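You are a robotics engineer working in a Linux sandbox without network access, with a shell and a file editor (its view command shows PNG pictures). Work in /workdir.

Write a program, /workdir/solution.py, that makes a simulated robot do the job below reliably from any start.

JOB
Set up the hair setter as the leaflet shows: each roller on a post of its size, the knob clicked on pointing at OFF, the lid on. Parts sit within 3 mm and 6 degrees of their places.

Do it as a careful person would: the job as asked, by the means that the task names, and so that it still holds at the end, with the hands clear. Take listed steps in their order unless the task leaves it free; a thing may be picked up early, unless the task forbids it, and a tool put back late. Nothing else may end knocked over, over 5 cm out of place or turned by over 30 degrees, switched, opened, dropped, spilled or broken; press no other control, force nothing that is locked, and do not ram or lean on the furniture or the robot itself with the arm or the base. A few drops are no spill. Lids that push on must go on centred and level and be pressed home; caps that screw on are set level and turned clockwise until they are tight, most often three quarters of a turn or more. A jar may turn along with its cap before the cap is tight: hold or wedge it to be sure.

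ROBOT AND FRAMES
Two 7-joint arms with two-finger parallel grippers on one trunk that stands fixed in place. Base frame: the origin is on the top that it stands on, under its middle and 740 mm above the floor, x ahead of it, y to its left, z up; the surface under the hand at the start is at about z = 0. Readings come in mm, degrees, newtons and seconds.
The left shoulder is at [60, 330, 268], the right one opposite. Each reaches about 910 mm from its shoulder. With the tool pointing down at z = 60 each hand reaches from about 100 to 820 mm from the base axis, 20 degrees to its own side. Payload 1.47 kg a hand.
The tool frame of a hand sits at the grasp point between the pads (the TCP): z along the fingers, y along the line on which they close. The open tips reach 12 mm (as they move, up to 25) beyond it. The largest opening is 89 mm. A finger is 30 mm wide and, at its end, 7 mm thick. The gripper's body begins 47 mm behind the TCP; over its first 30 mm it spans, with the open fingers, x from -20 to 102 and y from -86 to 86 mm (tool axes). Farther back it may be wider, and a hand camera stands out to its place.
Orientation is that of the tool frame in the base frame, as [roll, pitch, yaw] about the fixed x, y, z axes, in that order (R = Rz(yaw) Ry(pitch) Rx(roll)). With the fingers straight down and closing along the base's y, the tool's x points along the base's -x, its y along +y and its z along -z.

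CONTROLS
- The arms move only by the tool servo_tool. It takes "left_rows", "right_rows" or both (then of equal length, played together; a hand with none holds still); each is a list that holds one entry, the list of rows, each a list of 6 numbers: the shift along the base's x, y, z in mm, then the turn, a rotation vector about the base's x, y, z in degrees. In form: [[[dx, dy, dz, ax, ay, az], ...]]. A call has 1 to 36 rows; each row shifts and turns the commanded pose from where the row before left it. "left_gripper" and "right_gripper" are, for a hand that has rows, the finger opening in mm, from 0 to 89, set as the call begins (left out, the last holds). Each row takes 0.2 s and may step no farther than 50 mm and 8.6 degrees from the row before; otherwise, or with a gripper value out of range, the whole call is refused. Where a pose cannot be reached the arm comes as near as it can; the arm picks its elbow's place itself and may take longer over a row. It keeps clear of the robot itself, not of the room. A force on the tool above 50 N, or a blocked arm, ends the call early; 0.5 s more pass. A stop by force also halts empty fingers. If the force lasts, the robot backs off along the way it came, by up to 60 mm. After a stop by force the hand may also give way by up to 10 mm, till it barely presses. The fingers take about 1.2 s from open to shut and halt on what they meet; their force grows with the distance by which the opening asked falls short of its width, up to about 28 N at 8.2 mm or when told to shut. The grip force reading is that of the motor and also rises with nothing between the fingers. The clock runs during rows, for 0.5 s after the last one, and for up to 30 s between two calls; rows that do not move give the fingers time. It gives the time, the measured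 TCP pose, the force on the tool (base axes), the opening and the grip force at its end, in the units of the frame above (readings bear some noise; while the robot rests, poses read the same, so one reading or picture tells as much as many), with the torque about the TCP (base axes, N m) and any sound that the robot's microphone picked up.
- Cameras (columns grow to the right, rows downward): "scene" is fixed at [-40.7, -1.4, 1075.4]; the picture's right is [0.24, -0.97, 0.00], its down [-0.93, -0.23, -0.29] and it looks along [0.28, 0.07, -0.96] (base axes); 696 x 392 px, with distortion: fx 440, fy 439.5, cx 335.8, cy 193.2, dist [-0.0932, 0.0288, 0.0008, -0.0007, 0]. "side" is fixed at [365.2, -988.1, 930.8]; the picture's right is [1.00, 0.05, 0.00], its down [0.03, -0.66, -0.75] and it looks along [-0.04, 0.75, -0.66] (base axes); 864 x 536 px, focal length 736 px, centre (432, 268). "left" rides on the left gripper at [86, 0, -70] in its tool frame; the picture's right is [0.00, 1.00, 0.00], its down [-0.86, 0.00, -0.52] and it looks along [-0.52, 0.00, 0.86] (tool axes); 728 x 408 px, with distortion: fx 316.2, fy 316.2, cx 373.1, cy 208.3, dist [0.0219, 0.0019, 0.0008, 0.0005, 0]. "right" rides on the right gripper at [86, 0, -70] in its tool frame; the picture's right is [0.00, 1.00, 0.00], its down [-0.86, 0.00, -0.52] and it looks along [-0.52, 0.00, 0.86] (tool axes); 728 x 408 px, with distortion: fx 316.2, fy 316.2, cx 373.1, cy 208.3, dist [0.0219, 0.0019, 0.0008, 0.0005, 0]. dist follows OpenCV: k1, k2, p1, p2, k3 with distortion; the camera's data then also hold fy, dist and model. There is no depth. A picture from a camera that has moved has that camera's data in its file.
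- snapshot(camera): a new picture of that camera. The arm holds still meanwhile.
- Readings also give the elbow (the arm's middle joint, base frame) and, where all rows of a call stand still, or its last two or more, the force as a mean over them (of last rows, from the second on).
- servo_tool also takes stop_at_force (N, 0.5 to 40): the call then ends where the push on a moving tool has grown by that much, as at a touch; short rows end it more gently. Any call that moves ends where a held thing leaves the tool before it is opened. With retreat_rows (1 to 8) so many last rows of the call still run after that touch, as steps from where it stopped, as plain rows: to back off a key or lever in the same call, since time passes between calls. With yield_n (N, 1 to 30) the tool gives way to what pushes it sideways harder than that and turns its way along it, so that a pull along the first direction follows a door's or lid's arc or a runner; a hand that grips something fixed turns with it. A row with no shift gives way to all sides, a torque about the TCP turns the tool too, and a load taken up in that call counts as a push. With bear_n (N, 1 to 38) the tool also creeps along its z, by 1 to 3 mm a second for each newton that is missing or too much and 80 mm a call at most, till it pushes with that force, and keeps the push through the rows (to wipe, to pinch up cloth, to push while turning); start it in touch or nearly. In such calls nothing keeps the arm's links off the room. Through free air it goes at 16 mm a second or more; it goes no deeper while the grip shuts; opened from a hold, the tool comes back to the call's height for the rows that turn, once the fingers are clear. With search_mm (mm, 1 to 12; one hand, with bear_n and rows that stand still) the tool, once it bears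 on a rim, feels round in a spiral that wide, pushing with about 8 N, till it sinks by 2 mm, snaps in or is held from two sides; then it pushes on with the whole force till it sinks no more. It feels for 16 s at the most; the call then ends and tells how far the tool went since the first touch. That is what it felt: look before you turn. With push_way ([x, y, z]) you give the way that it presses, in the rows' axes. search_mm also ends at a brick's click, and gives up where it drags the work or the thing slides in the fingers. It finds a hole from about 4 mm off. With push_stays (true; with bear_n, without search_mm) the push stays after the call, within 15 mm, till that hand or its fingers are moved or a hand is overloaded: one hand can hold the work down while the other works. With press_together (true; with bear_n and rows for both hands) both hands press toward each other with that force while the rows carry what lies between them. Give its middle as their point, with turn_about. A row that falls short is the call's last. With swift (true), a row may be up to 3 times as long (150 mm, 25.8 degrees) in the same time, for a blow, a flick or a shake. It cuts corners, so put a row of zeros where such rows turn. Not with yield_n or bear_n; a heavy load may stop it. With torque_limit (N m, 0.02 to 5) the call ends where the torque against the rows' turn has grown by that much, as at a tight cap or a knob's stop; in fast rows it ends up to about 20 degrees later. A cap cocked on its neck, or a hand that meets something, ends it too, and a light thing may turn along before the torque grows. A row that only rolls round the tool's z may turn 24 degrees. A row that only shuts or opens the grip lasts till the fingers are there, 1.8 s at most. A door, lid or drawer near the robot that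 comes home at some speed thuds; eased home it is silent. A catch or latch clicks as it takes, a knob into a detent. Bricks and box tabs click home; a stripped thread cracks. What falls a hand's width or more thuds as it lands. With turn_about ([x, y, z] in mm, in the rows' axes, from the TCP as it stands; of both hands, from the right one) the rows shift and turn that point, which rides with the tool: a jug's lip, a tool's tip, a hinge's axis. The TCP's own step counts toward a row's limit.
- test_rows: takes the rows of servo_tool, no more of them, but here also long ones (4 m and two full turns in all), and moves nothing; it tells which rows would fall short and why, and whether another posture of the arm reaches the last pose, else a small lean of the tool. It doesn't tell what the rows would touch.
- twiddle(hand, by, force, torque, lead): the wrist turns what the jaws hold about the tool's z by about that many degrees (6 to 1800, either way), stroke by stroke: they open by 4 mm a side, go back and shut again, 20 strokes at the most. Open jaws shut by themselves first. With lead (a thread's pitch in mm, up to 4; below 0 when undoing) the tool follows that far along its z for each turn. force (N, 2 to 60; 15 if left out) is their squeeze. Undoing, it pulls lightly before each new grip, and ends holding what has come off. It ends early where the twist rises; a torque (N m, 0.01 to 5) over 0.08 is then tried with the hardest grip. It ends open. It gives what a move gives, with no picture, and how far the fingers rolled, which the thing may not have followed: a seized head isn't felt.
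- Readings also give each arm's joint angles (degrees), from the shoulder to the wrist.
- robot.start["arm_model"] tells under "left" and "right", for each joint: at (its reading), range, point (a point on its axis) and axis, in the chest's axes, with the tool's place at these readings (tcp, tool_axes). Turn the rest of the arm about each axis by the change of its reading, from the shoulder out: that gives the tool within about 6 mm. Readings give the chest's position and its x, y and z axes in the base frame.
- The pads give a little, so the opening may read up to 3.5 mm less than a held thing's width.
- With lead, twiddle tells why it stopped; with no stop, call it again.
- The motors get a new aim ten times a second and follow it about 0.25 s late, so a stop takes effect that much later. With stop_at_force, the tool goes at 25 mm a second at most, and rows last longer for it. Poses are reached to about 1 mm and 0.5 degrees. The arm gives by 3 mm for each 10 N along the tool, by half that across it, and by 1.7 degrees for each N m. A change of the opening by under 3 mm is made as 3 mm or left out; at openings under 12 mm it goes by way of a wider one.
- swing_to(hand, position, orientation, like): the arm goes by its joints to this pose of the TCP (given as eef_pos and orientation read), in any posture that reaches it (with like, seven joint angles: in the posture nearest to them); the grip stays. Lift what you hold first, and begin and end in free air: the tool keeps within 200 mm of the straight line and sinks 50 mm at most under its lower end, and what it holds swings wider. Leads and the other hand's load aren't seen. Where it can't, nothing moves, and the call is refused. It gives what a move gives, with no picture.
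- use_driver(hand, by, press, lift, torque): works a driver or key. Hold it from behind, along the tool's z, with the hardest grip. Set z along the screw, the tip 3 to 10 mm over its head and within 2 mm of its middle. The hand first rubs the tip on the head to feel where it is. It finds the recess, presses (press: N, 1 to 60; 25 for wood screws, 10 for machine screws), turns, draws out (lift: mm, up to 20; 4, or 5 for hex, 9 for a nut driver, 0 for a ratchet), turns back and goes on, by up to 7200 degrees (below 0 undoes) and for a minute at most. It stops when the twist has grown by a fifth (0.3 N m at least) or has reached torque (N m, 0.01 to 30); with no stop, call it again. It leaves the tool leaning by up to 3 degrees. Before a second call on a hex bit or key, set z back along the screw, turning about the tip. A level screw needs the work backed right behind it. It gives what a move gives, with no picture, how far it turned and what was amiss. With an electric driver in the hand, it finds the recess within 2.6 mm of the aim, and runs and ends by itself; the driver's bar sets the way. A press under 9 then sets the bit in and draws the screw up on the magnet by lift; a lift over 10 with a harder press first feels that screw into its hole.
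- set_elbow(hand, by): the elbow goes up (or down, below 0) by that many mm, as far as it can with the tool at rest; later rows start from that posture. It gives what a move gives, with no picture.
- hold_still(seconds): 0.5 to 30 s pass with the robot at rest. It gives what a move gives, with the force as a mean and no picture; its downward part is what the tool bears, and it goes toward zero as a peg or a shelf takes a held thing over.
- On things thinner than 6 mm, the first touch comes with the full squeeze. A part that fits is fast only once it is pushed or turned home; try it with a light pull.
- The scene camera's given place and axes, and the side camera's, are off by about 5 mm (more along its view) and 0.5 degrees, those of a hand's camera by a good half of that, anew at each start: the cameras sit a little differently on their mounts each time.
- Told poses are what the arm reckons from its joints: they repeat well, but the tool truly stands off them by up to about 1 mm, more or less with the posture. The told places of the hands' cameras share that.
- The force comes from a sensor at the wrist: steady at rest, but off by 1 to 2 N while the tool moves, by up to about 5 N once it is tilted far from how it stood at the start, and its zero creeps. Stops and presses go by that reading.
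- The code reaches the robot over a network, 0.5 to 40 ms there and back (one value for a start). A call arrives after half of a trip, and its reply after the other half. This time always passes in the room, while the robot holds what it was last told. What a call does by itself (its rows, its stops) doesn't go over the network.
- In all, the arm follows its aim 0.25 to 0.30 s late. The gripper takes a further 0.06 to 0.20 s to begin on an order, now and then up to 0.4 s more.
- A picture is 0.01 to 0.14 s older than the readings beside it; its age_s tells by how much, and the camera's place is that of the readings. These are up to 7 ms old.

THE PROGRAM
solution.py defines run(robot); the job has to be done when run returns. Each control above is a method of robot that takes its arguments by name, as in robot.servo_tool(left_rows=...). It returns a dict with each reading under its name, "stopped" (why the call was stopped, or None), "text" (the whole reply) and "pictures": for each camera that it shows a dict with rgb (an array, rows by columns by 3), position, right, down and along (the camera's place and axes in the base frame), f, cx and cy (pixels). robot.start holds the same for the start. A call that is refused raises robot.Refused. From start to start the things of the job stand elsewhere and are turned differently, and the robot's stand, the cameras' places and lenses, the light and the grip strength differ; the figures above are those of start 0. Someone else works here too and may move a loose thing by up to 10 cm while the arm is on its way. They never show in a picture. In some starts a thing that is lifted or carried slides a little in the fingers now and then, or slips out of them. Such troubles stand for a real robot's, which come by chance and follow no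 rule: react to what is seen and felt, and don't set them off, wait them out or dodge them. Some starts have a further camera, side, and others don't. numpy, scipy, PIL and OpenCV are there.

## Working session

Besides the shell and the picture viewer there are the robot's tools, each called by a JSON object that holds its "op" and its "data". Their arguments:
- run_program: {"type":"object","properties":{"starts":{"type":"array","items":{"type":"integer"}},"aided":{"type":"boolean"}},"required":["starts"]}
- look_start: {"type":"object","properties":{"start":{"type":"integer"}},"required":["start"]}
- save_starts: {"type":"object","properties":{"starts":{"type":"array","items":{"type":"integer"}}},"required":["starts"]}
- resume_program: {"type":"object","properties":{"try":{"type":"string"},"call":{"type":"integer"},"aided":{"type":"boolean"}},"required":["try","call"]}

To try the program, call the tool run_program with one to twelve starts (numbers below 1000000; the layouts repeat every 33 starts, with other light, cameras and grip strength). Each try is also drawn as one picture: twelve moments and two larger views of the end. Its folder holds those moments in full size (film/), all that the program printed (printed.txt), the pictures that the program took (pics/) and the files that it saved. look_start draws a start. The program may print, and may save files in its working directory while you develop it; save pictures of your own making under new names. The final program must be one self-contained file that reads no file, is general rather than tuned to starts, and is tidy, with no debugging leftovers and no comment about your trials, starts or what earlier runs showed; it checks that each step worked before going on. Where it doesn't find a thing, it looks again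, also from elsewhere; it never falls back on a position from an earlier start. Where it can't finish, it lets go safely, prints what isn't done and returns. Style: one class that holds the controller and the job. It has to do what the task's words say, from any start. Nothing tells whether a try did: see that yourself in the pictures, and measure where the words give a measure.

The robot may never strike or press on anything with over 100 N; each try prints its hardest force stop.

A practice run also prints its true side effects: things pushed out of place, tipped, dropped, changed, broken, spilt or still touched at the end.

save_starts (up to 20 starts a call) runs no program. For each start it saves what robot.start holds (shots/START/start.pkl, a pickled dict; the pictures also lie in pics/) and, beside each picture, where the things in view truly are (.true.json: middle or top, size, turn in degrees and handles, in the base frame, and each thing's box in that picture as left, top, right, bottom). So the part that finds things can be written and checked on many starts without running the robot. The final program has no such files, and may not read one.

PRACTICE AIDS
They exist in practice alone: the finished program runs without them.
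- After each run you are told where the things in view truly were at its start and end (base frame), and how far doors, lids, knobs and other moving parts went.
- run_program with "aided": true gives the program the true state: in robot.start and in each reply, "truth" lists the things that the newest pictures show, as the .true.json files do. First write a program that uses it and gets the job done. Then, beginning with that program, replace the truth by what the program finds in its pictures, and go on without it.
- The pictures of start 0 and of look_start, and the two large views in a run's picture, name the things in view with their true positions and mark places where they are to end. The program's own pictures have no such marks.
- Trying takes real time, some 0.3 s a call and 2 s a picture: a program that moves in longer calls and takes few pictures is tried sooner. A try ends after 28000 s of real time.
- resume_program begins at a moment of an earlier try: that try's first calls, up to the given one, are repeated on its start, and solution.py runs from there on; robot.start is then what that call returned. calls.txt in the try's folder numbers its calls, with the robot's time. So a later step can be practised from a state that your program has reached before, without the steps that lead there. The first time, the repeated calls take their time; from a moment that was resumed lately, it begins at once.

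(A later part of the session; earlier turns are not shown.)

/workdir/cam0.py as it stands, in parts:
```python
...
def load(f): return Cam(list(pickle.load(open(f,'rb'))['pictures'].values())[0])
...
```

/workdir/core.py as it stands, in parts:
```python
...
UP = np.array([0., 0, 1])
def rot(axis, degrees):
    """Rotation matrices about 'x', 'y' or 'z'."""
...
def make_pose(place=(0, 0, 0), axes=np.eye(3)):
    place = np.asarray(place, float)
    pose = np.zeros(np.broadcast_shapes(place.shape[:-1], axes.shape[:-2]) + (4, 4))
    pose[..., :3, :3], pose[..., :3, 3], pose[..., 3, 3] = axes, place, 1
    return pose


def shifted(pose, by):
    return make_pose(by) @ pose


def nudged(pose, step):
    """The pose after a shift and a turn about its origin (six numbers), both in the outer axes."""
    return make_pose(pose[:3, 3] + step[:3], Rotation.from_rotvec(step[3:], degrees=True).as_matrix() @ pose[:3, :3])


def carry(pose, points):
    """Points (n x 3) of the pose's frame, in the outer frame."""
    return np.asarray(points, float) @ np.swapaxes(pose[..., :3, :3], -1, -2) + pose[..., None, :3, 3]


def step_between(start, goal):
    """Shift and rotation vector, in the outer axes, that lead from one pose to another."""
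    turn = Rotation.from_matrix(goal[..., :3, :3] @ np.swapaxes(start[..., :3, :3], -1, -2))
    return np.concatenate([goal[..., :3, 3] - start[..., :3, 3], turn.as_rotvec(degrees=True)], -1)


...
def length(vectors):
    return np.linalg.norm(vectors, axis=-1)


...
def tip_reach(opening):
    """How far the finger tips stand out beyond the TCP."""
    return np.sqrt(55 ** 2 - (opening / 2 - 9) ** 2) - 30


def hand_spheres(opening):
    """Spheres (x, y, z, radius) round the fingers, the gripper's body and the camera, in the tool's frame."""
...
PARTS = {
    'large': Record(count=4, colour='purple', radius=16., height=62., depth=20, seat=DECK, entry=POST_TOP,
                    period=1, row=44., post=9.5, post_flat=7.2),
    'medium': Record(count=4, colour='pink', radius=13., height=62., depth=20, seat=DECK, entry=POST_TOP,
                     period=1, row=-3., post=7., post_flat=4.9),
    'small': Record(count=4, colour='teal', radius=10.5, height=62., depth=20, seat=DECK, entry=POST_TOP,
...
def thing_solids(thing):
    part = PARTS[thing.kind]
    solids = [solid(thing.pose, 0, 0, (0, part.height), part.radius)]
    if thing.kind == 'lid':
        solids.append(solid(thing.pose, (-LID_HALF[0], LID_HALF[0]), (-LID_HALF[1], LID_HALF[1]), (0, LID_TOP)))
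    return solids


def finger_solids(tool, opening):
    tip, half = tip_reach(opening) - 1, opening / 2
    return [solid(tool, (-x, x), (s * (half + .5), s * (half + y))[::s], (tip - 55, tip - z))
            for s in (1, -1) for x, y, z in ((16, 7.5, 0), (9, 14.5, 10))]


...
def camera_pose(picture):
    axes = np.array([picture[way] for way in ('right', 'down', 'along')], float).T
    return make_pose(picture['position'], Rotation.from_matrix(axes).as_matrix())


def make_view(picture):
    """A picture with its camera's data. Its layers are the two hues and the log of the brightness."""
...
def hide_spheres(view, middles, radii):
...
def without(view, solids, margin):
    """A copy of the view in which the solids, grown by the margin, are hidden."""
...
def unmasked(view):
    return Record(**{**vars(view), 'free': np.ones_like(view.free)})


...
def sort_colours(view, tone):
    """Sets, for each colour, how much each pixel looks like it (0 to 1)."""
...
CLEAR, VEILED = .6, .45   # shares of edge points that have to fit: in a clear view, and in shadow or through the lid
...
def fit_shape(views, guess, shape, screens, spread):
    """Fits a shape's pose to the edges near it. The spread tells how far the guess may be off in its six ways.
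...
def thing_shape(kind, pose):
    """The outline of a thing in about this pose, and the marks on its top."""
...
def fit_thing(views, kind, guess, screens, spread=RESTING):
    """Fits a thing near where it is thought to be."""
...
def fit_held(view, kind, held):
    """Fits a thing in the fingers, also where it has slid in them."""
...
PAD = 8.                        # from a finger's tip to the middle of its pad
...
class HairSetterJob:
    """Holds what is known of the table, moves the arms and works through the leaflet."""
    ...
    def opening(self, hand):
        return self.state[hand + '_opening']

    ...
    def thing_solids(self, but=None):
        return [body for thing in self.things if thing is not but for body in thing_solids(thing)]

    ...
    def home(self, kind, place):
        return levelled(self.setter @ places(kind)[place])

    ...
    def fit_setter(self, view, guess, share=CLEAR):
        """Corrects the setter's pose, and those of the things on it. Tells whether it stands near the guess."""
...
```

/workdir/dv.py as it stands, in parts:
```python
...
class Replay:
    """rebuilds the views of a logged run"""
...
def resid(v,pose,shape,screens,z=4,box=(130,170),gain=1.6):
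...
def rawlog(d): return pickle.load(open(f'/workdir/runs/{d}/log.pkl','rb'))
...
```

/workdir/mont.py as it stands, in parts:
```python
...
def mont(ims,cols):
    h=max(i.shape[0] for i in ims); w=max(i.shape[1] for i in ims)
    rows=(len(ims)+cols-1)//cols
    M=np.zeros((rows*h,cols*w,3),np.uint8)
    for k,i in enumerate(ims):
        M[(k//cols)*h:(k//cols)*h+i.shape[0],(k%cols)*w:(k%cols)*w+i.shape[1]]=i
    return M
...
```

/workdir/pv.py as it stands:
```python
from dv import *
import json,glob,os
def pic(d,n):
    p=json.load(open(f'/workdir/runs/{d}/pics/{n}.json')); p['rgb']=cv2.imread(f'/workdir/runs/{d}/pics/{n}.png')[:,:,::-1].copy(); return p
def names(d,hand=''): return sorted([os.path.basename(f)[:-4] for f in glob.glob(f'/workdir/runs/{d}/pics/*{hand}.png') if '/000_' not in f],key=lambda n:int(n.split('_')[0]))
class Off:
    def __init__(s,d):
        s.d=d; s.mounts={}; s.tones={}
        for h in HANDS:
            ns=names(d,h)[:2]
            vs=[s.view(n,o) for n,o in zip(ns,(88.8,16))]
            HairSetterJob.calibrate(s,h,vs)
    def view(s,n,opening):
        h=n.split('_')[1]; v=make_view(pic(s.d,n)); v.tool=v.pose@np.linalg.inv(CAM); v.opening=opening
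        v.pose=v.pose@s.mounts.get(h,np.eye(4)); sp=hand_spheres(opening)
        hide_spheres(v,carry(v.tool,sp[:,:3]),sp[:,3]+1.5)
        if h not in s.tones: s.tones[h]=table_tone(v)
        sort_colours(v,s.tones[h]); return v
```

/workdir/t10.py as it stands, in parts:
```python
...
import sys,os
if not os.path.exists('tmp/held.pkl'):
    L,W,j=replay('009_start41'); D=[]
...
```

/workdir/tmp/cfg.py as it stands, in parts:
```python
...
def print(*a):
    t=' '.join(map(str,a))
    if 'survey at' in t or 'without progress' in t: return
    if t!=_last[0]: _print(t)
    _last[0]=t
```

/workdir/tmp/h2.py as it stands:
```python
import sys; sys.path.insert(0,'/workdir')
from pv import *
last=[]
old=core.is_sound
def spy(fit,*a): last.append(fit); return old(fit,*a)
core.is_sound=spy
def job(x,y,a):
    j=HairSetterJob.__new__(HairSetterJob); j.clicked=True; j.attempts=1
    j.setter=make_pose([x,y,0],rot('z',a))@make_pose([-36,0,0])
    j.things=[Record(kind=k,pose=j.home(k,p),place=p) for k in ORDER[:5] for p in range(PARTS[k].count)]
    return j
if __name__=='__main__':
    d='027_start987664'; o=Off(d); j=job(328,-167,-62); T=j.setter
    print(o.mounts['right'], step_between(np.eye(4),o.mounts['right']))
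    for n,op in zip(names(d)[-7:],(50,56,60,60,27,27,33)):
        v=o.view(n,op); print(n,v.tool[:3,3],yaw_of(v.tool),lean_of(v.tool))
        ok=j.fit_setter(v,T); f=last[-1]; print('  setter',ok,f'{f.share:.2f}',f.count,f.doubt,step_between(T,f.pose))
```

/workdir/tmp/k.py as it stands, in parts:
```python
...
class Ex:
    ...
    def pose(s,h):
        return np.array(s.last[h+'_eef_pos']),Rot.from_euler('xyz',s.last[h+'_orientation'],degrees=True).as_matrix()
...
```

View /workdir/tmp/h3.png

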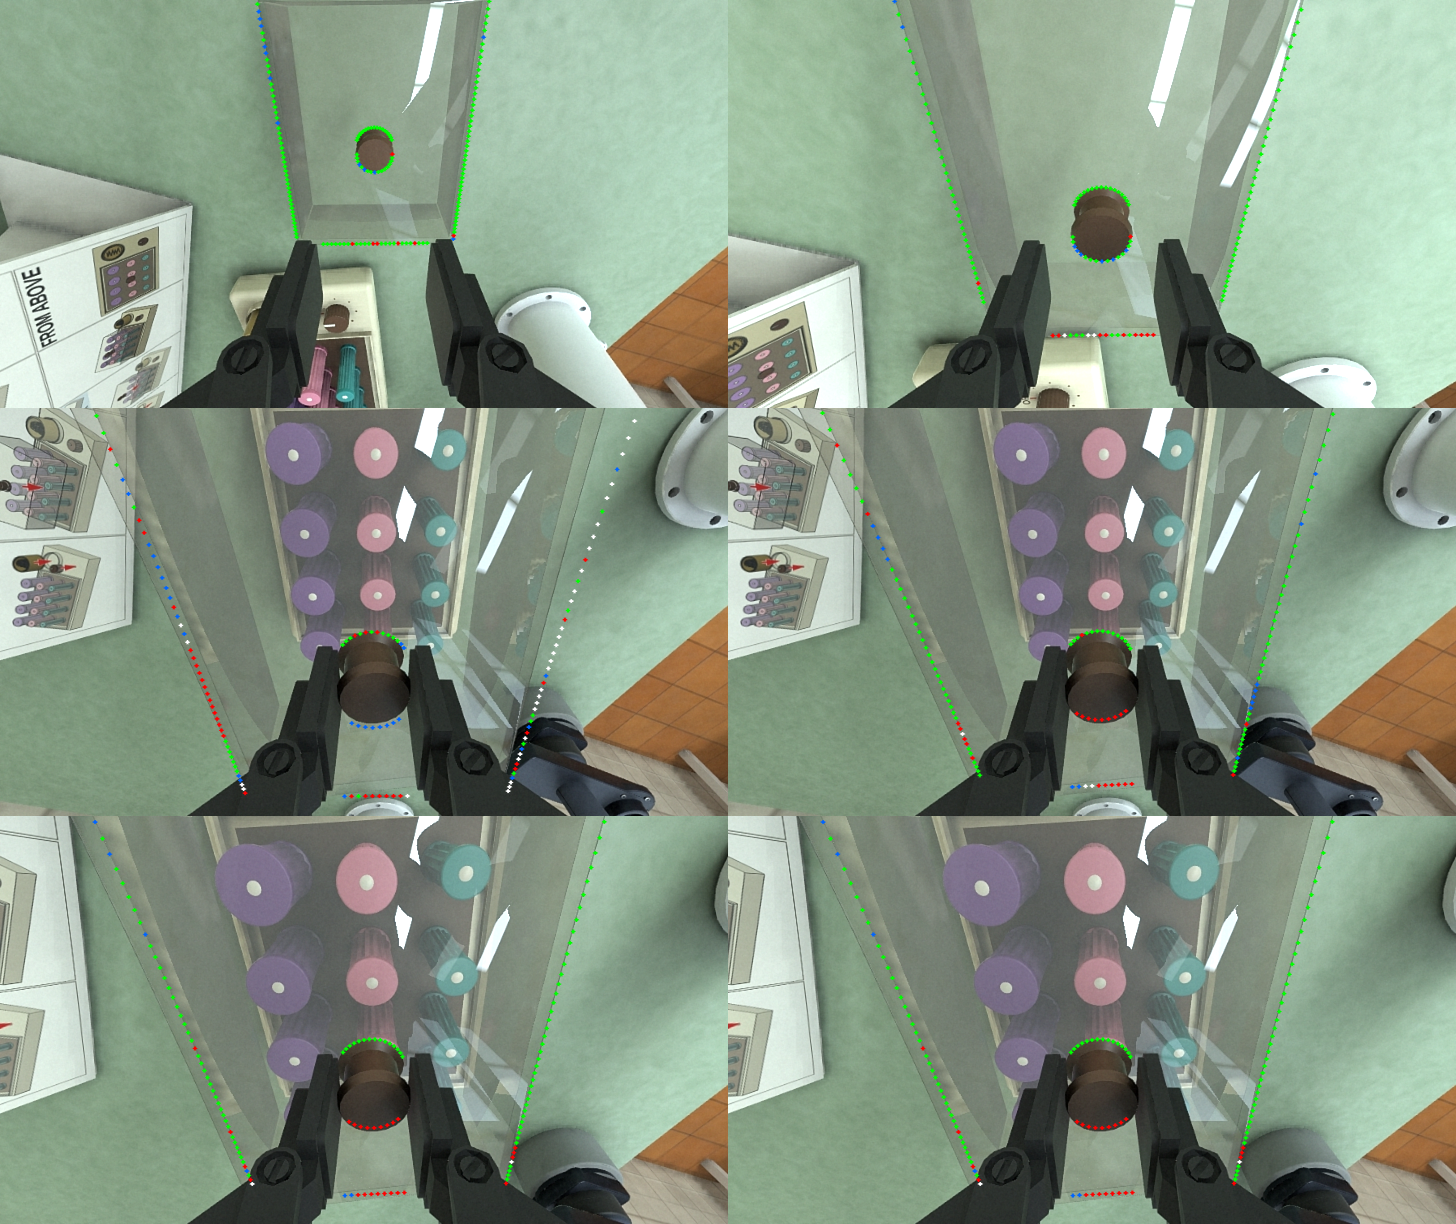

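```bash
cd /workdir; cat > tmp/h4.py <<'E'
import sys; sys.path.insert(0,'/workdir/tmp')
from h2 import *
d='027_start987664'; o=Off(d); j=job(328,-167,-62); T=j.setter
ns=names(d)[-5:]
vs=[o.view(n,op) for n,op in zip(ns,(42,42,26.5,26.5,34))]
g=make_pose([*vs[1].tool[:2,3],0],rot('z',-66))
for v in vs[:2]: g=fit_thing([v],'lid',g,[]).pose
tool=vs[1].tool.copy(); tool[:2,3]=g[:2,3]; tool[2,3]-=35
held=np.linalg.inv(tool)@g
ims=[]
for view in vs[2:4]:
    shape, screens = thing_shape('lid', view.tool @ held), finger_solids(view.tool, view.opening)
    views = [without(unmasked(view), screens, 2)]
    pad = view.tool @ make_pose([0, 0, tip_reach(view.opening) - PAD])
    R=[]
    for x, z, turn in product((0, -4, 4), (0,2, -4, 4,5,6, 8, 12), (0, -4, 4, -9, 9)):
        guess=pad @ make_pose([x, 0, z], rot('y', turn)) @ np.linalg.inv(pad) @ view.tool @ held
        f=fit_shape(views, guess, shape, screens, (2, 2, 2, 2, 2, 3)); f.g=(x,z,turn); R.append(f)
    R.sort(key=lambda f:-f.share)
    for f in R[:10]:
        ch=np.linalg.inv(pad)@f.pose@np.linalg.inv(view.tool@held)@pad
        print(f.g,f'{f.share:.2f}',f.count,step_between(np.eye(4),ch))
    print()
    for f in R[:1]+[f for f in R if f.g==(0,5,0)]: ims.append(resid(views[0],f.pose,shape,screens,z=1,box=(728,408),gain=1.2)); print(f.g,f.share)
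cv2.imwrite('tmp/h3.png',mont(ims,2))
v=vs[4]; j.fit_setter(v,T,VEILED); H=j.home('lid',0); th=Record(kind='lid',pose=H,place=0); j.things.append(th)
f=fit_thing([v],'lid',H,j.screens(th)[1:],(2,2,3,1,1,4)); print('confirm',f.share,f.count,f.doubt,step_between(H,f.pose))
ims=[resid(v,f.pose,thing_shape('lid',H),[],z=2,box=(400,320),gain=1.2)]
f=fit_thing([v],'lid',shifted(H,UP*7),j.screens(th)[1:],(2,2,3,1,1,4)); print('confirm+7',f.share,f.count,f.doubt,step_between(H,f.pose))
ims+=[resid(v,f.pose,thing_shape('lid',H),[],z=2,box=(400,320),gain=1.2)]
cv2.imwrite('tmp/h4.png',mont(ims,2))
E
OMP_NUM_THREADS=1 python tmp/h4.py
```

```text
(-4, 5, 0) 0.77 96 [-2.84 -0.88  7.97  0.99 -0.19 -2.51]
(-4, 6, 0) 0.77 96 [-2.84 -0.88  7.97  0.99 -0.18 -2.52]
(0, 5, 0) 0.76 94 [-2.81 -0.88  7.96  0.99 -0.15 -2.52]
(0, 6, 0) 0.76 94 [-2.82 -0.89  7.97  0.98 -0.14 -2.53]
(4, 5, 0) 0.72 88 [ 0.6  -2.42  7.86 -0.25 -0.08 -2.52]
(-4, 8, 4) 0.71 89 [-2.87 -0.89  8.1   0.98  0.07 -2.52]
(-4, 12, -4) 0.69 88 [-3.39 -0.96  9.27  0.1  -2.71 -0.98]
(4, 6, 0) 0.67 83 [ 1.28  1.3   8.08  3.12 -0.17 -2.55]
(0, 8, 0) 0.65 84 [-3.5  -1.04  9.59 -0.16 -2.32 -1.17]
(-4, 8, 0) 0.65 84 [-3.45 -1.01  9.43 -0.05 -2.49 -1.09]

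(-4, 5, 0) 0.7741935483870968
(0, 5, 0) 0.7580645161290323
(-4, 5, 0) 0.80 99 [-2.9  -0.9   8.    0.85 -0.23 -2.65]
(-4, 6, 0) 0.80 99 [-2.9  -0.9   8.01  0.85 -0.22 -2.65]
(0, 5, 0) 0.80 98 [-2.86 -0.91  8.    0.84 -0.18 -2.66]
(0, 6, 0) 0.80 98 [-2.86 -0.91  8.01  0.84 -0.18 -2.66]
(0, 8, 0) 0.80 98 [-2.87 -0.91  8.02  0.84 -0.16 -2.66]
(-4, 8, 0) 0.80 98 [-2.91 -0.9   8.01  0.85 -0.23 -2.65]
(4, 6, 0) 0.80 98 [-1.7   0.17  8.11  1.88 -0.16 -2.64]
(4, 8, 0) 0.73 90 [ 2.88 -0.72  8.02  1.28 -0.2  -2.62]
(0, 4, 4) 0.70 87 [-1.14 -0.96  4.77 -0.95  3.45  0.04]
(4, 5, 0) 0.68 83 [-1.56  0.12  7.9   1.72  0.59 -2.28]

(-4, 5, 0) 0.8048780487804879
(0, 5, 0) 0.7967479674796748
confirm 0.7746478873239436 110 [0.35 0.33 0.33 0.24 0.28 0.13] [ 2.01  0.48  0.97 -0.26 -0.65 -0.34]
confirm+7 0.9856115107913669 137 [0.25 0.26 0.22 0.19 0.25 0.1 ] [ 7.15 -1.81  6.44 -0.08 -3.05  0.01]
```

View /workdir/tmp/h4.png

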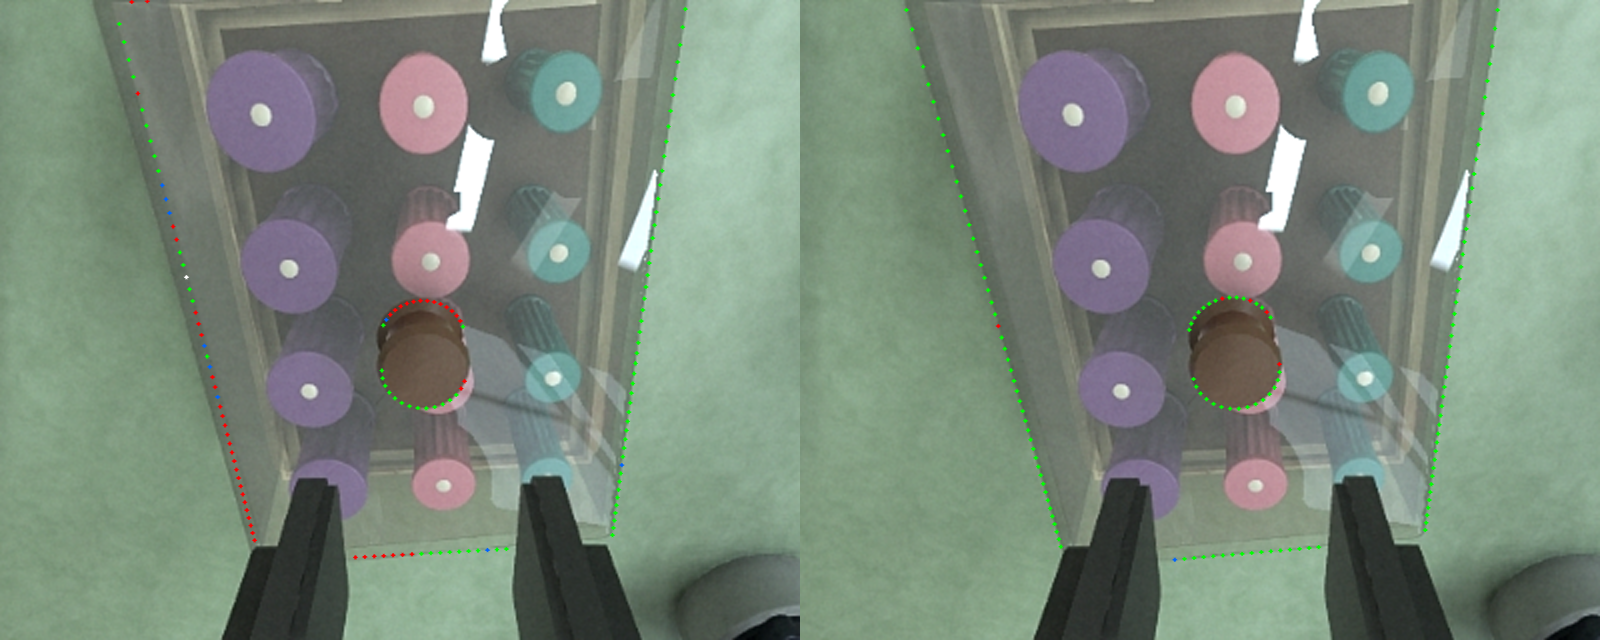

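```bash
cd /workdir; cat > tmp/h5.py <<'E'
import sys; sys.path.insert(0,'/workdir/tmp')
from h2 import *
d='027_start987664'; o=Off(d); j=job(328,-167,-62); T=j.setter
ns=names(d)[-5:]
vs=[o.view(n,op) for n,op in zip(ns,(42,42,26.5,26.5,34))]
g=make_pose([*vs[1].tool[:2,3],0],rot('z',-66))
for v in vs[:2]: g=fit_thing([v],'lid',g,[]).pose
tool=vs[1].tool.copy(); tool[:2,3]=g[:2,3]; tool[2,3]-=35
held=np.linalg.inv(tool)@g
ims=[]
for view in vs[2:4]:
    shape, screens = thing_shape('lid', view.tool @ held), finger_solids(view.tool, view.opening)
    views = [without(unmasked(view), screens, 2)]
    pad = view.tool @ make_pose([0, 0, tip_reach(view.opening) - PAD])
    R=[]; rng=np.random.default_rng(0)
    for k in range(500):
        gg=rng.uniform([-3,-1,2,-2,-5,-2],[3,1,8,2,5,2])
        guess=pad @ nudged(np.eye(4),gg) @ np.linalg.inv(pad) @ view.tool @ held
        f=fit_shape(views, guess, shape, screens, (2, 2, 2, 2, 2, 3)); f.g=gg; R.append(f)
    R.sort(key=lambda f:-f.share)
    for f in R[:40:3]:
        ch=np.linalg.inv(pad)@f.pose@np.linalg.inv(view.tool@held)@pad
        print(f.g,f'{f.share:.2f}',f.count,step_between(np.eye(4),ch))
    print()
    for f in R[:1]: ims.append(resid(views[0],f.pose,shape,screens,z=2,box=(728,408),gain=1.2)); print(f.g,f.share)
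cv2.imwrite('tmp/h3.png',mont(ims,1))
E
OMP_NUM_THREADS=1 python tmp/h5.py
```

```text
[-1.03  0.17  2.62  1.99  1.54 -0.15] 0.95 115 [ 0.09 -0.48  3.7   3.91 -0.16 -2.56]
[-0.55 -0.48  2.44  1.89  0.73 -0.66] 0.95 115 [ 0.08 -0.47  3.71  3.91 -0.17 -2.56]
[-0.18 -0.35  6.41  1.38 -1.78 -1.38] 0.79 97 [-2.83 -0.85  7.96  1.03 -0.19 -2.51]
[-2.11  0.95  7.34  1.29 -0.2  -1.07] 0.78 96 [-2.84 -0.85  7.98  1.02 -0.17 -2.52]
[-2.29  0.34  6.94  1.35 -0.82 -1.14] 0.78 96 [-2.84 -0.85  7.97  1.02 -0.18 -2.51]
[-0.57  0.74  4.63  1.53  0.76 -0.3 ] 0.77 95 [-2.81 -0.85  7.96  1.02 -0.14 -2.52]
[-1.98  0.71  4.    1.22  1.08 -1.13] 0.77 95 [-2.81 -0.86  7.96  1.01 -0.15 -2.52]
[-1.1  -0.25  4.97 -0.11  3.22 -1.31] 0.77 95 [-2.78 -0.91  7.98  0.95 -0.09 -2.53]
[ 0.44  0.55  7.12  1.44  2.6  -0.61] 0.77 95 [-2.79 -0.87  7.99  1.   -0.09 -2.53]
[-1.22  0.45  6.13  1.69  2.65 -0.45] 0.77 95 [-2.8  -0.85  7.98  1.01 -0.11 -2.53]
[-2.23 -0.73  5.94 -1.14  2.81 -1.7 ] 0.77 95 [-2.8  -0.92  7.98  0.94 -0.1  -2.54]
[ 0.56  0.95  6.98  1.68  0.24 -1.7 ] 0.77 95 [-2.81 -0.85  7.98  1.02 -0.13 -2.52]
[ 0.64  0.46  5.26  1.74  3.16 -1.99] 0.76 94 [-2.78 -0.87  7.98  1.   -0.08 -2.53]
[-2.29 -0.15  5.74 -0.49  2.08 -1.08] 0.76 94 [-2.81 -0.91  7.97  0.96 -0.13 -2.52]

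[-1.03  0.17  2.62  1.99  1.54 -0.15] 0.9504132231404959
[ 2.17 -0.98  3.16  1.9   0.75 -1.47] 0.94 114 [ 0.13 -0.5   3.63  3.85 -0.26 -2.61]
[-0.55 -0.48  2.44  1.89  0.73 -0.66] 0.93 113 [ 0.11 -0.5   3.63  3.85 -0.27 -2.61]
[-0.36 -0.04  5.29  0.74 -1.09 -1.86] 0.81 100 [-2.87 -0.89  8.    0.86 -0.22 -2.65]
[-2.56 -0.86  7.21  0.54 -0.03 -1.35] 0.80 99 [-2.89 -0.89  8.    0.87 -0.22 -2.65]
[ 0.41 -0.4   4.81 -0.53 -2.62 -1.65] 0.80 99 [-2.89 -0.92  7.99  0.83 -0.24 -2.66]
[-1.99  0.87  6.65  0.61 -3.27 -0.25] 0.80 99 [-2.91 -0.88  7.98  0.87 -0.3  -2.64]
[-2.29 -0.25  5.05  0.61 -1.64 -1.01] 0.80 99 [-2.88 -0.88  7.95  0.88 -0.3  -2.63]
[-2.6   0.55  6.93 -0.41 -2.06 -0.89] 0.80 98 [-2.92 -0.9   8.    0.84 -0.25 -2.66]
[-2.1  -0.83  6.42  1.44  3.9   0.04] 0.80 98 [-2.85 -0.88  8.03  0.88 -0.1  -2.65]
[-2.52 -0.79  7.13 -0.57  0.68  0.01] 0.80 98 [-2.88 -0.92  8.01  0.83 -0.19 -2.66]
[-0.28  0.58  7.53  1.61  3.05 -0.71] 0.80 98 [-2.85 -0.89  8.03  0.87 -0.1  -2.66]
[-1.09 -0.89  7.98 -0.3   1.78 -0.86] 0.80 98 [-2.87 -0.92  8.02  0.84 -0.14 -2.66]
[ 2.71  0.97  5.62  1.63 -1.43 -0.9 ] 0.80 98 [-2.86 -0.88  8.    0.88 -0.2  -2.66]
[-2.06 -0.07  7.44  0.83 -1.4  -1.25] 0.80 98 [-2.91 -0.88  8.01  0.87 -0.24 -2.65]

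[ 2.17 -0.98  3.16  1.9   0.75 -1.47] 0.9421487603305785
```

View /workdir/tmp/h3.png

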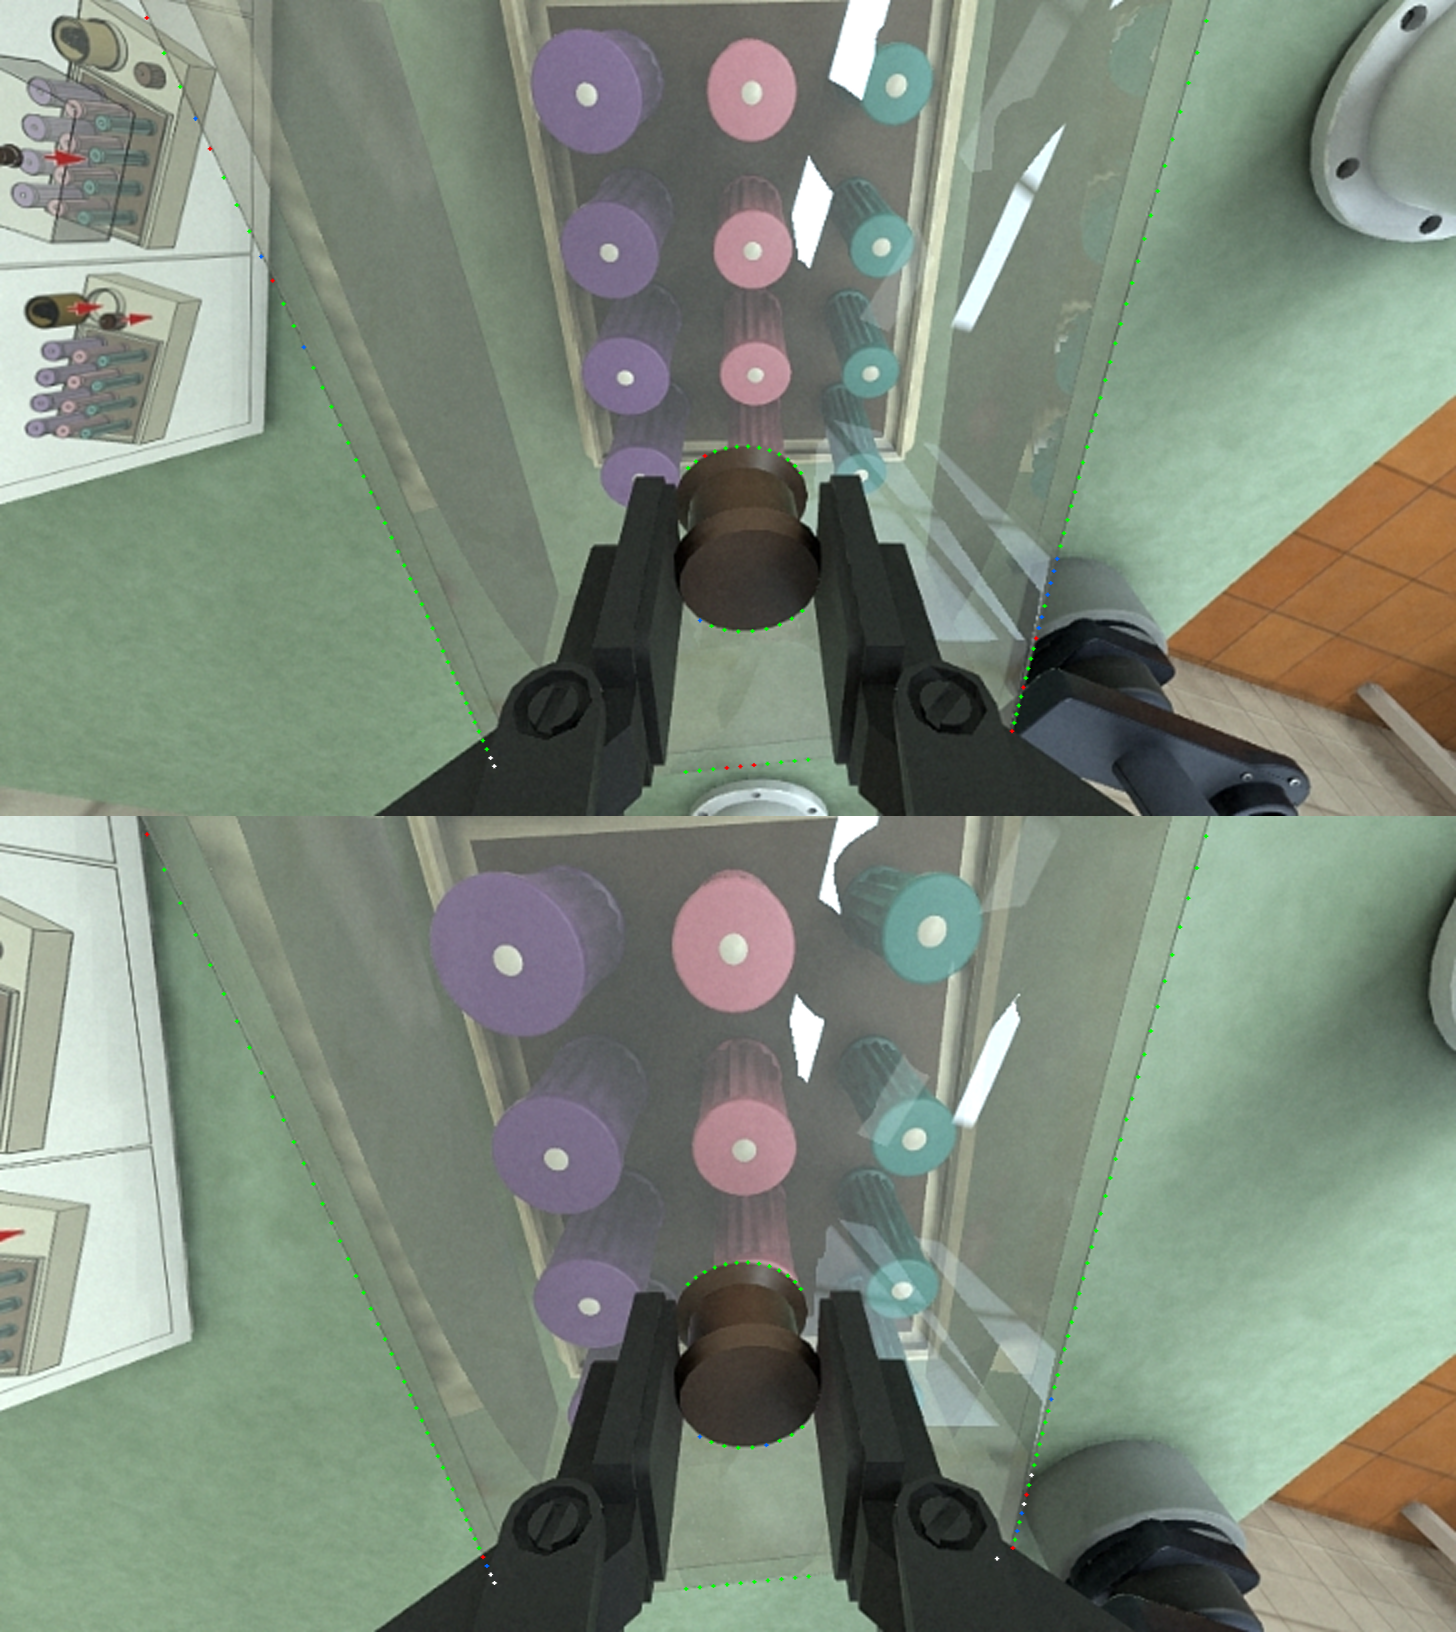

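```bash
cd /workdir; ls runs/*/log.pkl | tr '\n' ' '; sed -n 1,140p src/a_geom.py; cp -r src tmp/src_v4; cp solution.py tmp/solution_run027.py
```

```text
runs/005_start38/log.pkl runs/005_start39/log.pkl runs/005_start42/log.pkl runs/005_start43/log.pkl runs/005_start53/log.pkl runs/005_start54/log.pkl runs/005_start59/log.pkl runs/005_start62/log.pkl runs/006_start0/log.pkl runs/007_start0/log.pkl runs/008_start0/log.pkl runs/008_start41/log.pkl runs/008_start46/log.pkl runs/008_start48/log.pkl runs/009_start41/log.pkl runs/012_start0/log.pkl runs/013_start0/log.pkl runs/013_start2/log.pkl runs/014_start1/log.pkl runs/014_start11/log.pkl runs/014_start22/log.pkl runs/014_start29/log.pkl runs/014_start6/log.pkl runs/014_start9/log.pkl runs/015_start22/log.pkl runs/016_start3/log.pkl runs/016_start5/log.pkl runs/016_start7/log.pkl runs/016_start8/log.pkl runs/017_start10/log.pkl runs/017_start13/log.pkl runs/017_start3/log.pkl runs/017_start5/log.pkl runs/018_start103/log.pkl runs/018_start111/log.pkl runs/018_start113/log.pkl runs/018_start114/log.pkl runs/018_start115/log.pkl runs/018_start119/log.pkl runs/019_start103/log.pkl runs/019_start149/log.pkl runs/019_start150/log.pkl runs/019_start151/log.pkl runs/019_start153/log.pkl runs/019_start155/log.pkl runs/019_start156/log.pkl runs/019_start157/log.pkl runs/019_start158/log.pkl runs/019_start159/log.pkl runs/019_start160/log.pkl runs/019_start162/log.pkl runs/020_start133/log.pkl runs/020_start136/log.pkl runs/020_start138/log.pkl runs/020_start141/log.pkl runs/020_start143/log.pkl runs/020_start144/log.pkl runs/020_start148/log.pkl runs/020_start152/log.pkl runs/020_start154/log.pkl runs/020_start161/log.pkl runs/020_start163/log.pkl runs/020_start164/log.pkl runs/021_start141/log.pkl runs/021_start148/log.pkl runs/022_start141/log.pkl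 runs/022_start148/log.pkl """Sets up the hair setter in the leaflet's order: large, medium and small rollers, knob, clip holder, lid.

Lengths are in mm and angles in degrees. A pose is a 4 x 4 matrix. A thing's frame lies in the middle of its
underside, with z up along its axis. The setter's frame lies on the table under the middle of its hot plate, with x
toward the knob's end and y toward the large posts.
"""
from itertools import product
from types import SimpleNamespace as Record

import cv2
import numpy as np
from scipy.spatial.transform import Rotation

# ---------------------------------------------------------------- geometry

UP = np.array([0., 0, 1])


def rot(axis, degrees):
    """Rotation matrices about 'x', 'y' or 'z'."""
    angle = np.radians(np.asarray(degrees, float))
    i, j = {'x': (1, 2), 'y': (2, 0), 'z': (0, 1)}[axis]
    m = np.broadcast_to(np.eye(3), angle.shape + (3, 3)).copy()
    m[..., i, i] = m[..., j, j] = np.cos(angle)
    m[..., j, i] = np.sin(angle)
    m[..., i, j] = -np.sin(angle)
    return m


def make_pose(place=(0, 0, 0), axes=np.eye(3)):
    place = np.asarray(place, float)
    pose = np.zeros(np.broadcast_shapes(place.shape[:-1], axes.shape[:-2]) + (4, 4))
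    pose[..., :3, :3], pose[..., :3, 3], pose[..., 3, 3] = axes, place, 1
    return pose


def shifted(pose, by):
    return make_pose(by) @ pose


def nudged(pose, step):
    """The pose after a shift and a turn about its origin (six numbers), both in the outer axes."""
    return make_pose(pose[:3, 3] + step[:3], Rotation.from_rotvec(step[3:], degrees=True).as_matrix() @ pose[:3, :3])


def carry(pose, points):
    """Points (n x 3) of the pose's frame, in the outer frame."""
    return np.asarray(points, float) @ np.swapaxes(pose[..., :3, :3], -1, -2) + pose[..., None, :3, 3]


def step_between(start, goal):
    """Shift and rotation vector, in the outer axes, that lead from one pose to another."""
    turn = Rotation.from_matrix(goal[..., :3, :3] @ np.swapaxes(start[..., :3, :3], -1, -2))
    return np.concatenate([goal[..., :3, 3] - start[..., :3, 3], turn.as_rotvec(degrees=True)], -1)


def axis_change(start, goal):
    """The least motion that brings one pose's origin and z axis onto those of another, nearby pose."""
    turn = Rotation.from_rotvec(np.cross(start[:3, 2], goal[:3, 2])).as_matrix()
    return make_pose(goal[:3, 3], turn) @ make_pose(-start[:3, 3])


def length(vectors):
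    return np.linalg.norm(vectors, axis=-1)


def unit(vectors):
    return vectors / np.maximum(length(vectors), 1e-9)[..., None]


def wrap(degrees, period=360):
    return (degrees + period / 2) % period - period / 2


def yaw_of(pose):
    return np.degrees(np.arctan2(pose[1, 0], pose[0, 0]))


def lean_of(pose):
    return float(np.degrees(np.arccos(np.clip(pose[2, 2], -1, 1))))


def levelled(pose):
    return make_pose(pose[:3, 3], rot('z', yaw_of(pose)))


def unrolled(pose):
    """A lying thing's pose, turned about its axis till x points down. Other poses stay as they are."""
    if abs(pose[2, 2]) > .9:
        return pose
    return pose @ make_pose(axes=rot('z', np.degrees(np.arctan2(-pose[2, 1], -pose[2, 0]))))


def circle(radius, z, count, x=0., y=0.):
    angle = np.arange(count) * 2 * np.pi / count
    return np.stack([x + radius * np.cos(angle), y + radius * np.sin(angle), np.full(count, float(z))], 1)


def solid(pose, x, y, z, radius=0.):
    """An upright prism in the pose's frame: the box with these ranges, widened all round by the radius."""
    low, high = np.array([np.broadcast_to(v, 2) for v in (x, y, z)], float).T
    return Record(pose=pose @ make_pose((low + high) / 2), half=(high - low) / 2, radius=radius)


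def distance(points, solids, limit=90.):
    """Signed distance from each point to the nearest solid, up to the limit."""
    flat = points.reshape(-1, 3)
    nearest = np.full(len(flat), limit)
    low, high = flat.min(0) - limit, flat.max(0) + limit
    for body in solids:
        axes, middle = body.pose[:3, :3], body.pose[:3, 3]
        extent = np.abs(axes) @ (body.half + [body.radius, body.radius, 0])
        if (middle + extent < low).any() or (middle - extent > high).any():
            continue
        x, y, z = (np.abs((flat - middle) @ axes) - body.half).T
        side = np.hypot(np.maximum(x, 0), np.maximum(y, 0)) + np.minimum(np.maximum(x, y), 0) - body.radius
        whole = np.hypot(np.maximum(side, 0), np.maximum(z, 0)) + np.minimum(np.maximum(side, z), 0)
        nearest = np.minimum(nearest, whole)
    return nearest.reshape(points.shape[:-1])


# ---------------------------------------------------------------- the robot's build

HANDS = ('left', 'right')
SIDE = {'left': 1, 'right': -1}
JOINT_LOW = np.array([-175., -116, -175, -3, -175, -95, -175])
JOINT_HIGH = np.array([175., 118, 175, 181, 175, 178, 175])
LINKS = np.array([[0, 0, 0], [0, 0, 0], [0, 0, 293], [52.5, 0, 0], [-77.5, 0, 342.5], [0, 0, 0], [-76, 0, 97]])
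FLANGE_TO_TOOL = make_pose([0, 0, 149.85], rot('z', 180))
DOWN = rot('x', 180)

# Spheres round the right arm (the left is its mirror image): link, x, y, z, radius.
ARM_SPHERES = np.array([
    (0, 0, 0, -60, 50), (0, 0, 0, 0, 55), (0, 0, 70, 0, 56),
    (1, 0, 72, 55, 54), (1, 0, 70, 112, 56), (1, 0, 10, 108, 52), (1, 0, 0, 165, 48),
    (2, 0, 0, -80, 48), (2, 25, 12, -35, 52), (2, 52, 20, 0, 50), (2, 52, -25, 0, 48), (2, 52, -68, 0, 50),
    (3, -40, -75, 38, 44), (3, -77, -62, 78, 50), (3, -77, -5, 85, 52), (3, -77, 0, 135, 48), (3, -77, 0, 180, 48),
    (4, 0, -35, -125, 42), (4, 0, -62, -80, 36), (4, 0, -60, -35, 38), (4, 0, -50, 0, 44),
    (5, 0, 10, 0, 48), (5, -38, 0, 10, 48), (5, -76, 0, -10, 46), (5, -76, 0, 35, 44), (5, -76, 0, 80, 46)], float)
ARM_LINK = ARM_SPHERES[:, 0].astype(int)
```

```bash
cd /workdir; sed -n 1,95p src/c_vision.py; sed -n 286,303p src/f_job.py; free -g; df -h /workdir | tail -1
```

```text
# ---------------------------------------------------------------- pictures

# Hues as log(red / green) and log(blue / green), less those of the table top.
HUES = {'purple': (.40, .62), 'pink': (.54, .30), 'teal': (-.55, .15), 'yellow': (.24, -.32), 'brown': (.33, -.01)}
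MAP_X, MAP_Y = (-100, 900), (-1050, 1050)


def camera_pose(picture):
    axes = np.array([picture[way] for way in ('right', 'down', 'along')], float).T
    return make_pose(picture['position'], Rotation.from_matrix(axes).as_matrix())


def make_view(picture):
    """A picture with its camera's data. Its layers are the two hues and the log of the brightness."""
    red, green, blue = cv2.split(np.log(cv2.GaussianBlur(picture['rgb'].astype(np.float32), (0, 0), .6) + 4))
    lens = np.array([[picture['f'], 0, picture['cx']], [0, picture.get('fy', picture['f']), picture['cy']], [0, 0, 1]])
    return Record(pose=camera_pose(picture), lens=lens, distortion=np.array(picture.get('dist', np.zeros(5)), float),
                  layers=cv2.merge([red - green, blue - green, (red + green + blue) / 3]),
                  free=np.ones(red.shape, np.float32))


def project(view, points, pose=None):
    """Pixels of points; those that lie far outside the camera's field get a pixel far outside the picture."""
    pose = view.pose if pose is None else pose
    local = (points - pose[:3, 3]) @ pose[:3, :3]
    x, y = np.moveaxis(local[..., :2] / np.maximum(local[..., 2:], 1e-3), -1, 0)
    k1, k2, p1, p2, k3 = view.distortion
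    r = np.minimum(x * x + y * y, 4)
    gain = 1 + r * (k1 + r * (k2 + r * k3))
    bent = np.stack([x * gain + 2 * p1 * x * y + p2 * (r + 2 * x * x),
                     y * gain + 2 * p2 * x * y + p1 * (r + 2 * y * y)], -1)
    return np.where(r[..., None] < 4, bent * view.lens.diagonal()[:2] + view.lens[:2, 2], -9999)


def sample(image, pixels):
    """The image's values at pixels (an array whose last axis holds column and row); zero outside it."""
    grid = pixels.astype(np.float32).reshape(-1, pixels.shape[-2], 2)
    return cv2.remap(image, grid, None, cv2.INTER_LINEAR).reshape(pixels.shape[:-1] + image.shape[2:])


def hide(view, points):
    """Marks what the points' hull covers as not to be trusted."""
    pixels = project(view, points)
    pixels = pixels[pixels[:, 0] > -9999].round().astype(np.int32)
    if len(pixels) > 2:
        cv2.fillConvexPoly(view.free, cv2.convexHull(pixels), 0)


def hide_spheres(view, middles, radii):
    for middle, radius in zip(middles, radii):
        sight = middle - view.pose[:3, 3]
        if length(sight) > 1.3 * radius:
            first = unit(np.cross(sight, view.pose[:3, 0]))
            ring = circle(radius / np.sqrt(1 - (radius / length(sight)) ** 2), 0, 16)
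            hide(view, middle + ring @ np.array([first, np.cross(unit(sight), first), UP]))


def without(view, solids, margin):
    """A copy of the view in which the solids, grown by the margin, are hidden."""
    view = Record(**{**vars(view), 'free': view.free.copy()})
    for body in solids:
        corners = np.array(list(product((-1, 1), np.linspace(-1, 1, 5), np.linspace(-1, 1, 9))))
        hide(view, carry(body.pose, (corners[:, None] * (body.half + margin * UP)
                                     + circle(body.radius + margin, 0, 12)).reshape(-1, 3)))
    return view


def unmasked(view):
    return Record(**{**vars(view), 'free': np.ones_like(view.free)})


def ramp(value, low, high):
    return np.clip((value - low) / (high - low), 0, 1).astype(np.float32)


def table_tone(view):
    """The layers' values on the table top: the commonest hue between the arms."""
    pixels = project(view, ground((60, 460), (-390, 390), 8, 0))
    tones = sample(cv2.blur(view.layers, (3, 3)), pixels)[sample(view.free, pixels) > .99]
    if len(tones) < 300:
        raise RuntimeError('the table is not to be seen')
    alike = length(tones[::20, None, :2] - tones[:, :2]) < .03
    return np.median(tones[alike[alike.sum(1).argmax()]], 0)


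def sort_colours(view, tone):
    """Sets, for each colour, how much each pixel looks like it (0 to 1)."""
    smooth = cv2.GaussianBlur(view.layers, (0, 0), 1)
    table = (length(smooth[..., :2] - tone[:2]) < .045) & (view.free > 0)
    if table.mean() > .04:
        tone = np.median(smooth[table], 0)
    view.layers = view.layers - tone.astype(np.float32)
    hue, light = view.layers[..., :2], view.layers[..., 2]
    green = np.exp(light - hue.sum(-1) / 3)
    red, blue = green * np.exp(np.moveaxis(hue, -1, 0))
    def examine(self, kind, spot):
        """Adds the round thing of this kind that is near a spot, however it lies. Tells whether there is one."""
        if kind == 'lid':
            return False
        views = self.look_round(spot)
        known = self.thing_solids() + ([plate_solid(self.setter)] if PARTS[kind].colour == 'brown' else [])
        spot = colour_spot([without(view, known, 4) for view in views], kind, self.table, spot) if views else None
        if spot is None or not is_sound(fit := fit_fallen(views, kind, spot, self.screens() + TRUNK)):
            return False
        self.things.append(Record(kind=kind, pose=fit.pose, place=None))
        return True

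    def look_round(self, spot):
        """Slanting pictures of a spot from near by, from up to three sides."""
        hand = HANDS[int(spot[1] < 0)]
        self.park(other_hand(hand))
        self.set_fingers(hand, 89)
        tools = make_pose([*spot[:2], 185], rot('z', YAWS[::2]) @ DOWN) @ make_pose([90 - .7 * spot[2], 0, 0])
               total        used        free      shared  buff/cache   available
Mem:               3           0           3           0           0           3
Swap:              0           0           0
/dev/vda        252G   10G   72G  13% /
```

```bash
cd /workdir; cat > tmp/mk_held.py <<'E'
import sys; sys.path.insert(0,'/workdir'); sys.path.insert(0,'/workdir/tmp')
from pv import *
out=[]
for f in sorted(glob.glob('runs/01[89]_*/log.pkl')+glob.glob('runs/02[02]_*/log.pkl')):
    d=f.split('/')[1]; L=rawlog(d); j=HairSetterJob(Replay(L))
    first=next(a['job'] for n,a,v,_ in L if n=='note' and a['tag']=='step')
    insp=None; held=None; nth=0
    for i,(n,a,v,_) in enumerate(L):
        if 'left_eef_pos' in v and n!='snapshot': j.state=v
        if n=='snapshot': h=a['camera']; p=v['pictures'][h]; si=i
        if n=='note' and a['tag']=='fit' and a['where']=='inspect' and si==i-1: insp=a; armed=True
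        if n=='servo_tool' and insp and armed and a.get(h+'_gripper',99)<2*PARTS[insp['kind']].radius-5 and len(a[h+'_rows'][0])<=3:
            held=np.linalg.inv(j.tool(h))@insp['pose']; kind=insp['kind']; armed=False; nth=0
        if n=='note' and a['tag']=='fit' and a['where']=='align' and held is not None:
            tool=camera_pose(p)@j.tool_in_camera[h]
            out.append(dict(d=d,i=si,p=p,tool=tool,mount=first['mounts'][h],tone=first['tones'][h],opening=j.opening(h),kind=kind,held=held,ref=a['pose'],share=a['share'],nth=nth)); nth+=1
    print(d,len(out),flush=True)
pickle.dump(out,open('tmp/held.pkl','wb'))
E
OMP_NUM_THREADS=1 python tmp/mk_held.py | tail -3; ls -la tmp/held.pkl
cat > tmp/hl.py <<'E'
import sys; sys.path.insert(0,'/workdir'); sys.path.insert(0,'/workdir/tmp')
from pv import *
def hview(e):
    p=dict(e['p']); p['rgb']=cv2.imdecode(p['rgb'],1); v=make_view(p); v.tool=e['tool']; v.opening=e['opening']; v.pose=v.pose@e['mount']
    sp=hand_spheres(v.opening); hide_spheres(v,carry(v.tool,sp[:,:3]),sp[:,3]+1.5)
    v=without(v,thing_solids(Record(kind=e['kind'],pose=v.tool@e['held']))[:1],2)
    sort_colours(v,e['tone']); return v
def change(v,held,pose):
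    pad=v.tool@make_pose([0,0,tip_reach(v.opening)-PAD])
    return step_between(np.eye(4),np.linalg.inv(pad)@pose@np.linalg.inv(v.tool@held)@pad)
E
cat > tmp/h6.py <<'E'
from hl import *
E=pickle.load(open('tmp/held.pkl','rb'))
S={}
for e in E:
    v=hview(e); f=fit_held(v,e['kind'],e['held']); c=change(v,e['held'],f.pose); S.setdefault(e['kind'],[]).append([f.share,*c])
    if length(c[:5])>2.2 or f.share<.78: print(e['d'],e['i'],e['kind'],e['nth'],f'{f.share:.2f} {e["share"]:.2f}',f.count,c)
for k,s in S.items(): s=np.array(s); print(k,len(s),np.percentile(s[:,0],[1,5,25,50,95]),np.median(s[:,1:],0),np.percentile(abs(s[:,1:]),90,axis=0))
E
PYTHONPATH=tmp OMP_NUM_THREADS=1 python tmp/h6.py
```

```text
020_start164 903
022_start141 905
022_start148 907
-rw-r--r-- 1 agent agent 371658447 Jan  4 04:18 tmp/held.pklTraceback (most recent call last):
  File "/workdir/tmp/h6.py", line 1, in <module>
    from hl import *
  File "/workdir/tmp/hl.py", line 2, in <module>
    from pv import *
  File "/workdir/pv.py", line 1, in <module>
    from dv import *
  File "/workdir/dv.py", line 1, in <module>
    from core import *
  File "/workdir/core.py", line 10, in <module>
    import cv2
ModuleNotFoundError: No module named 'cv2'
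```

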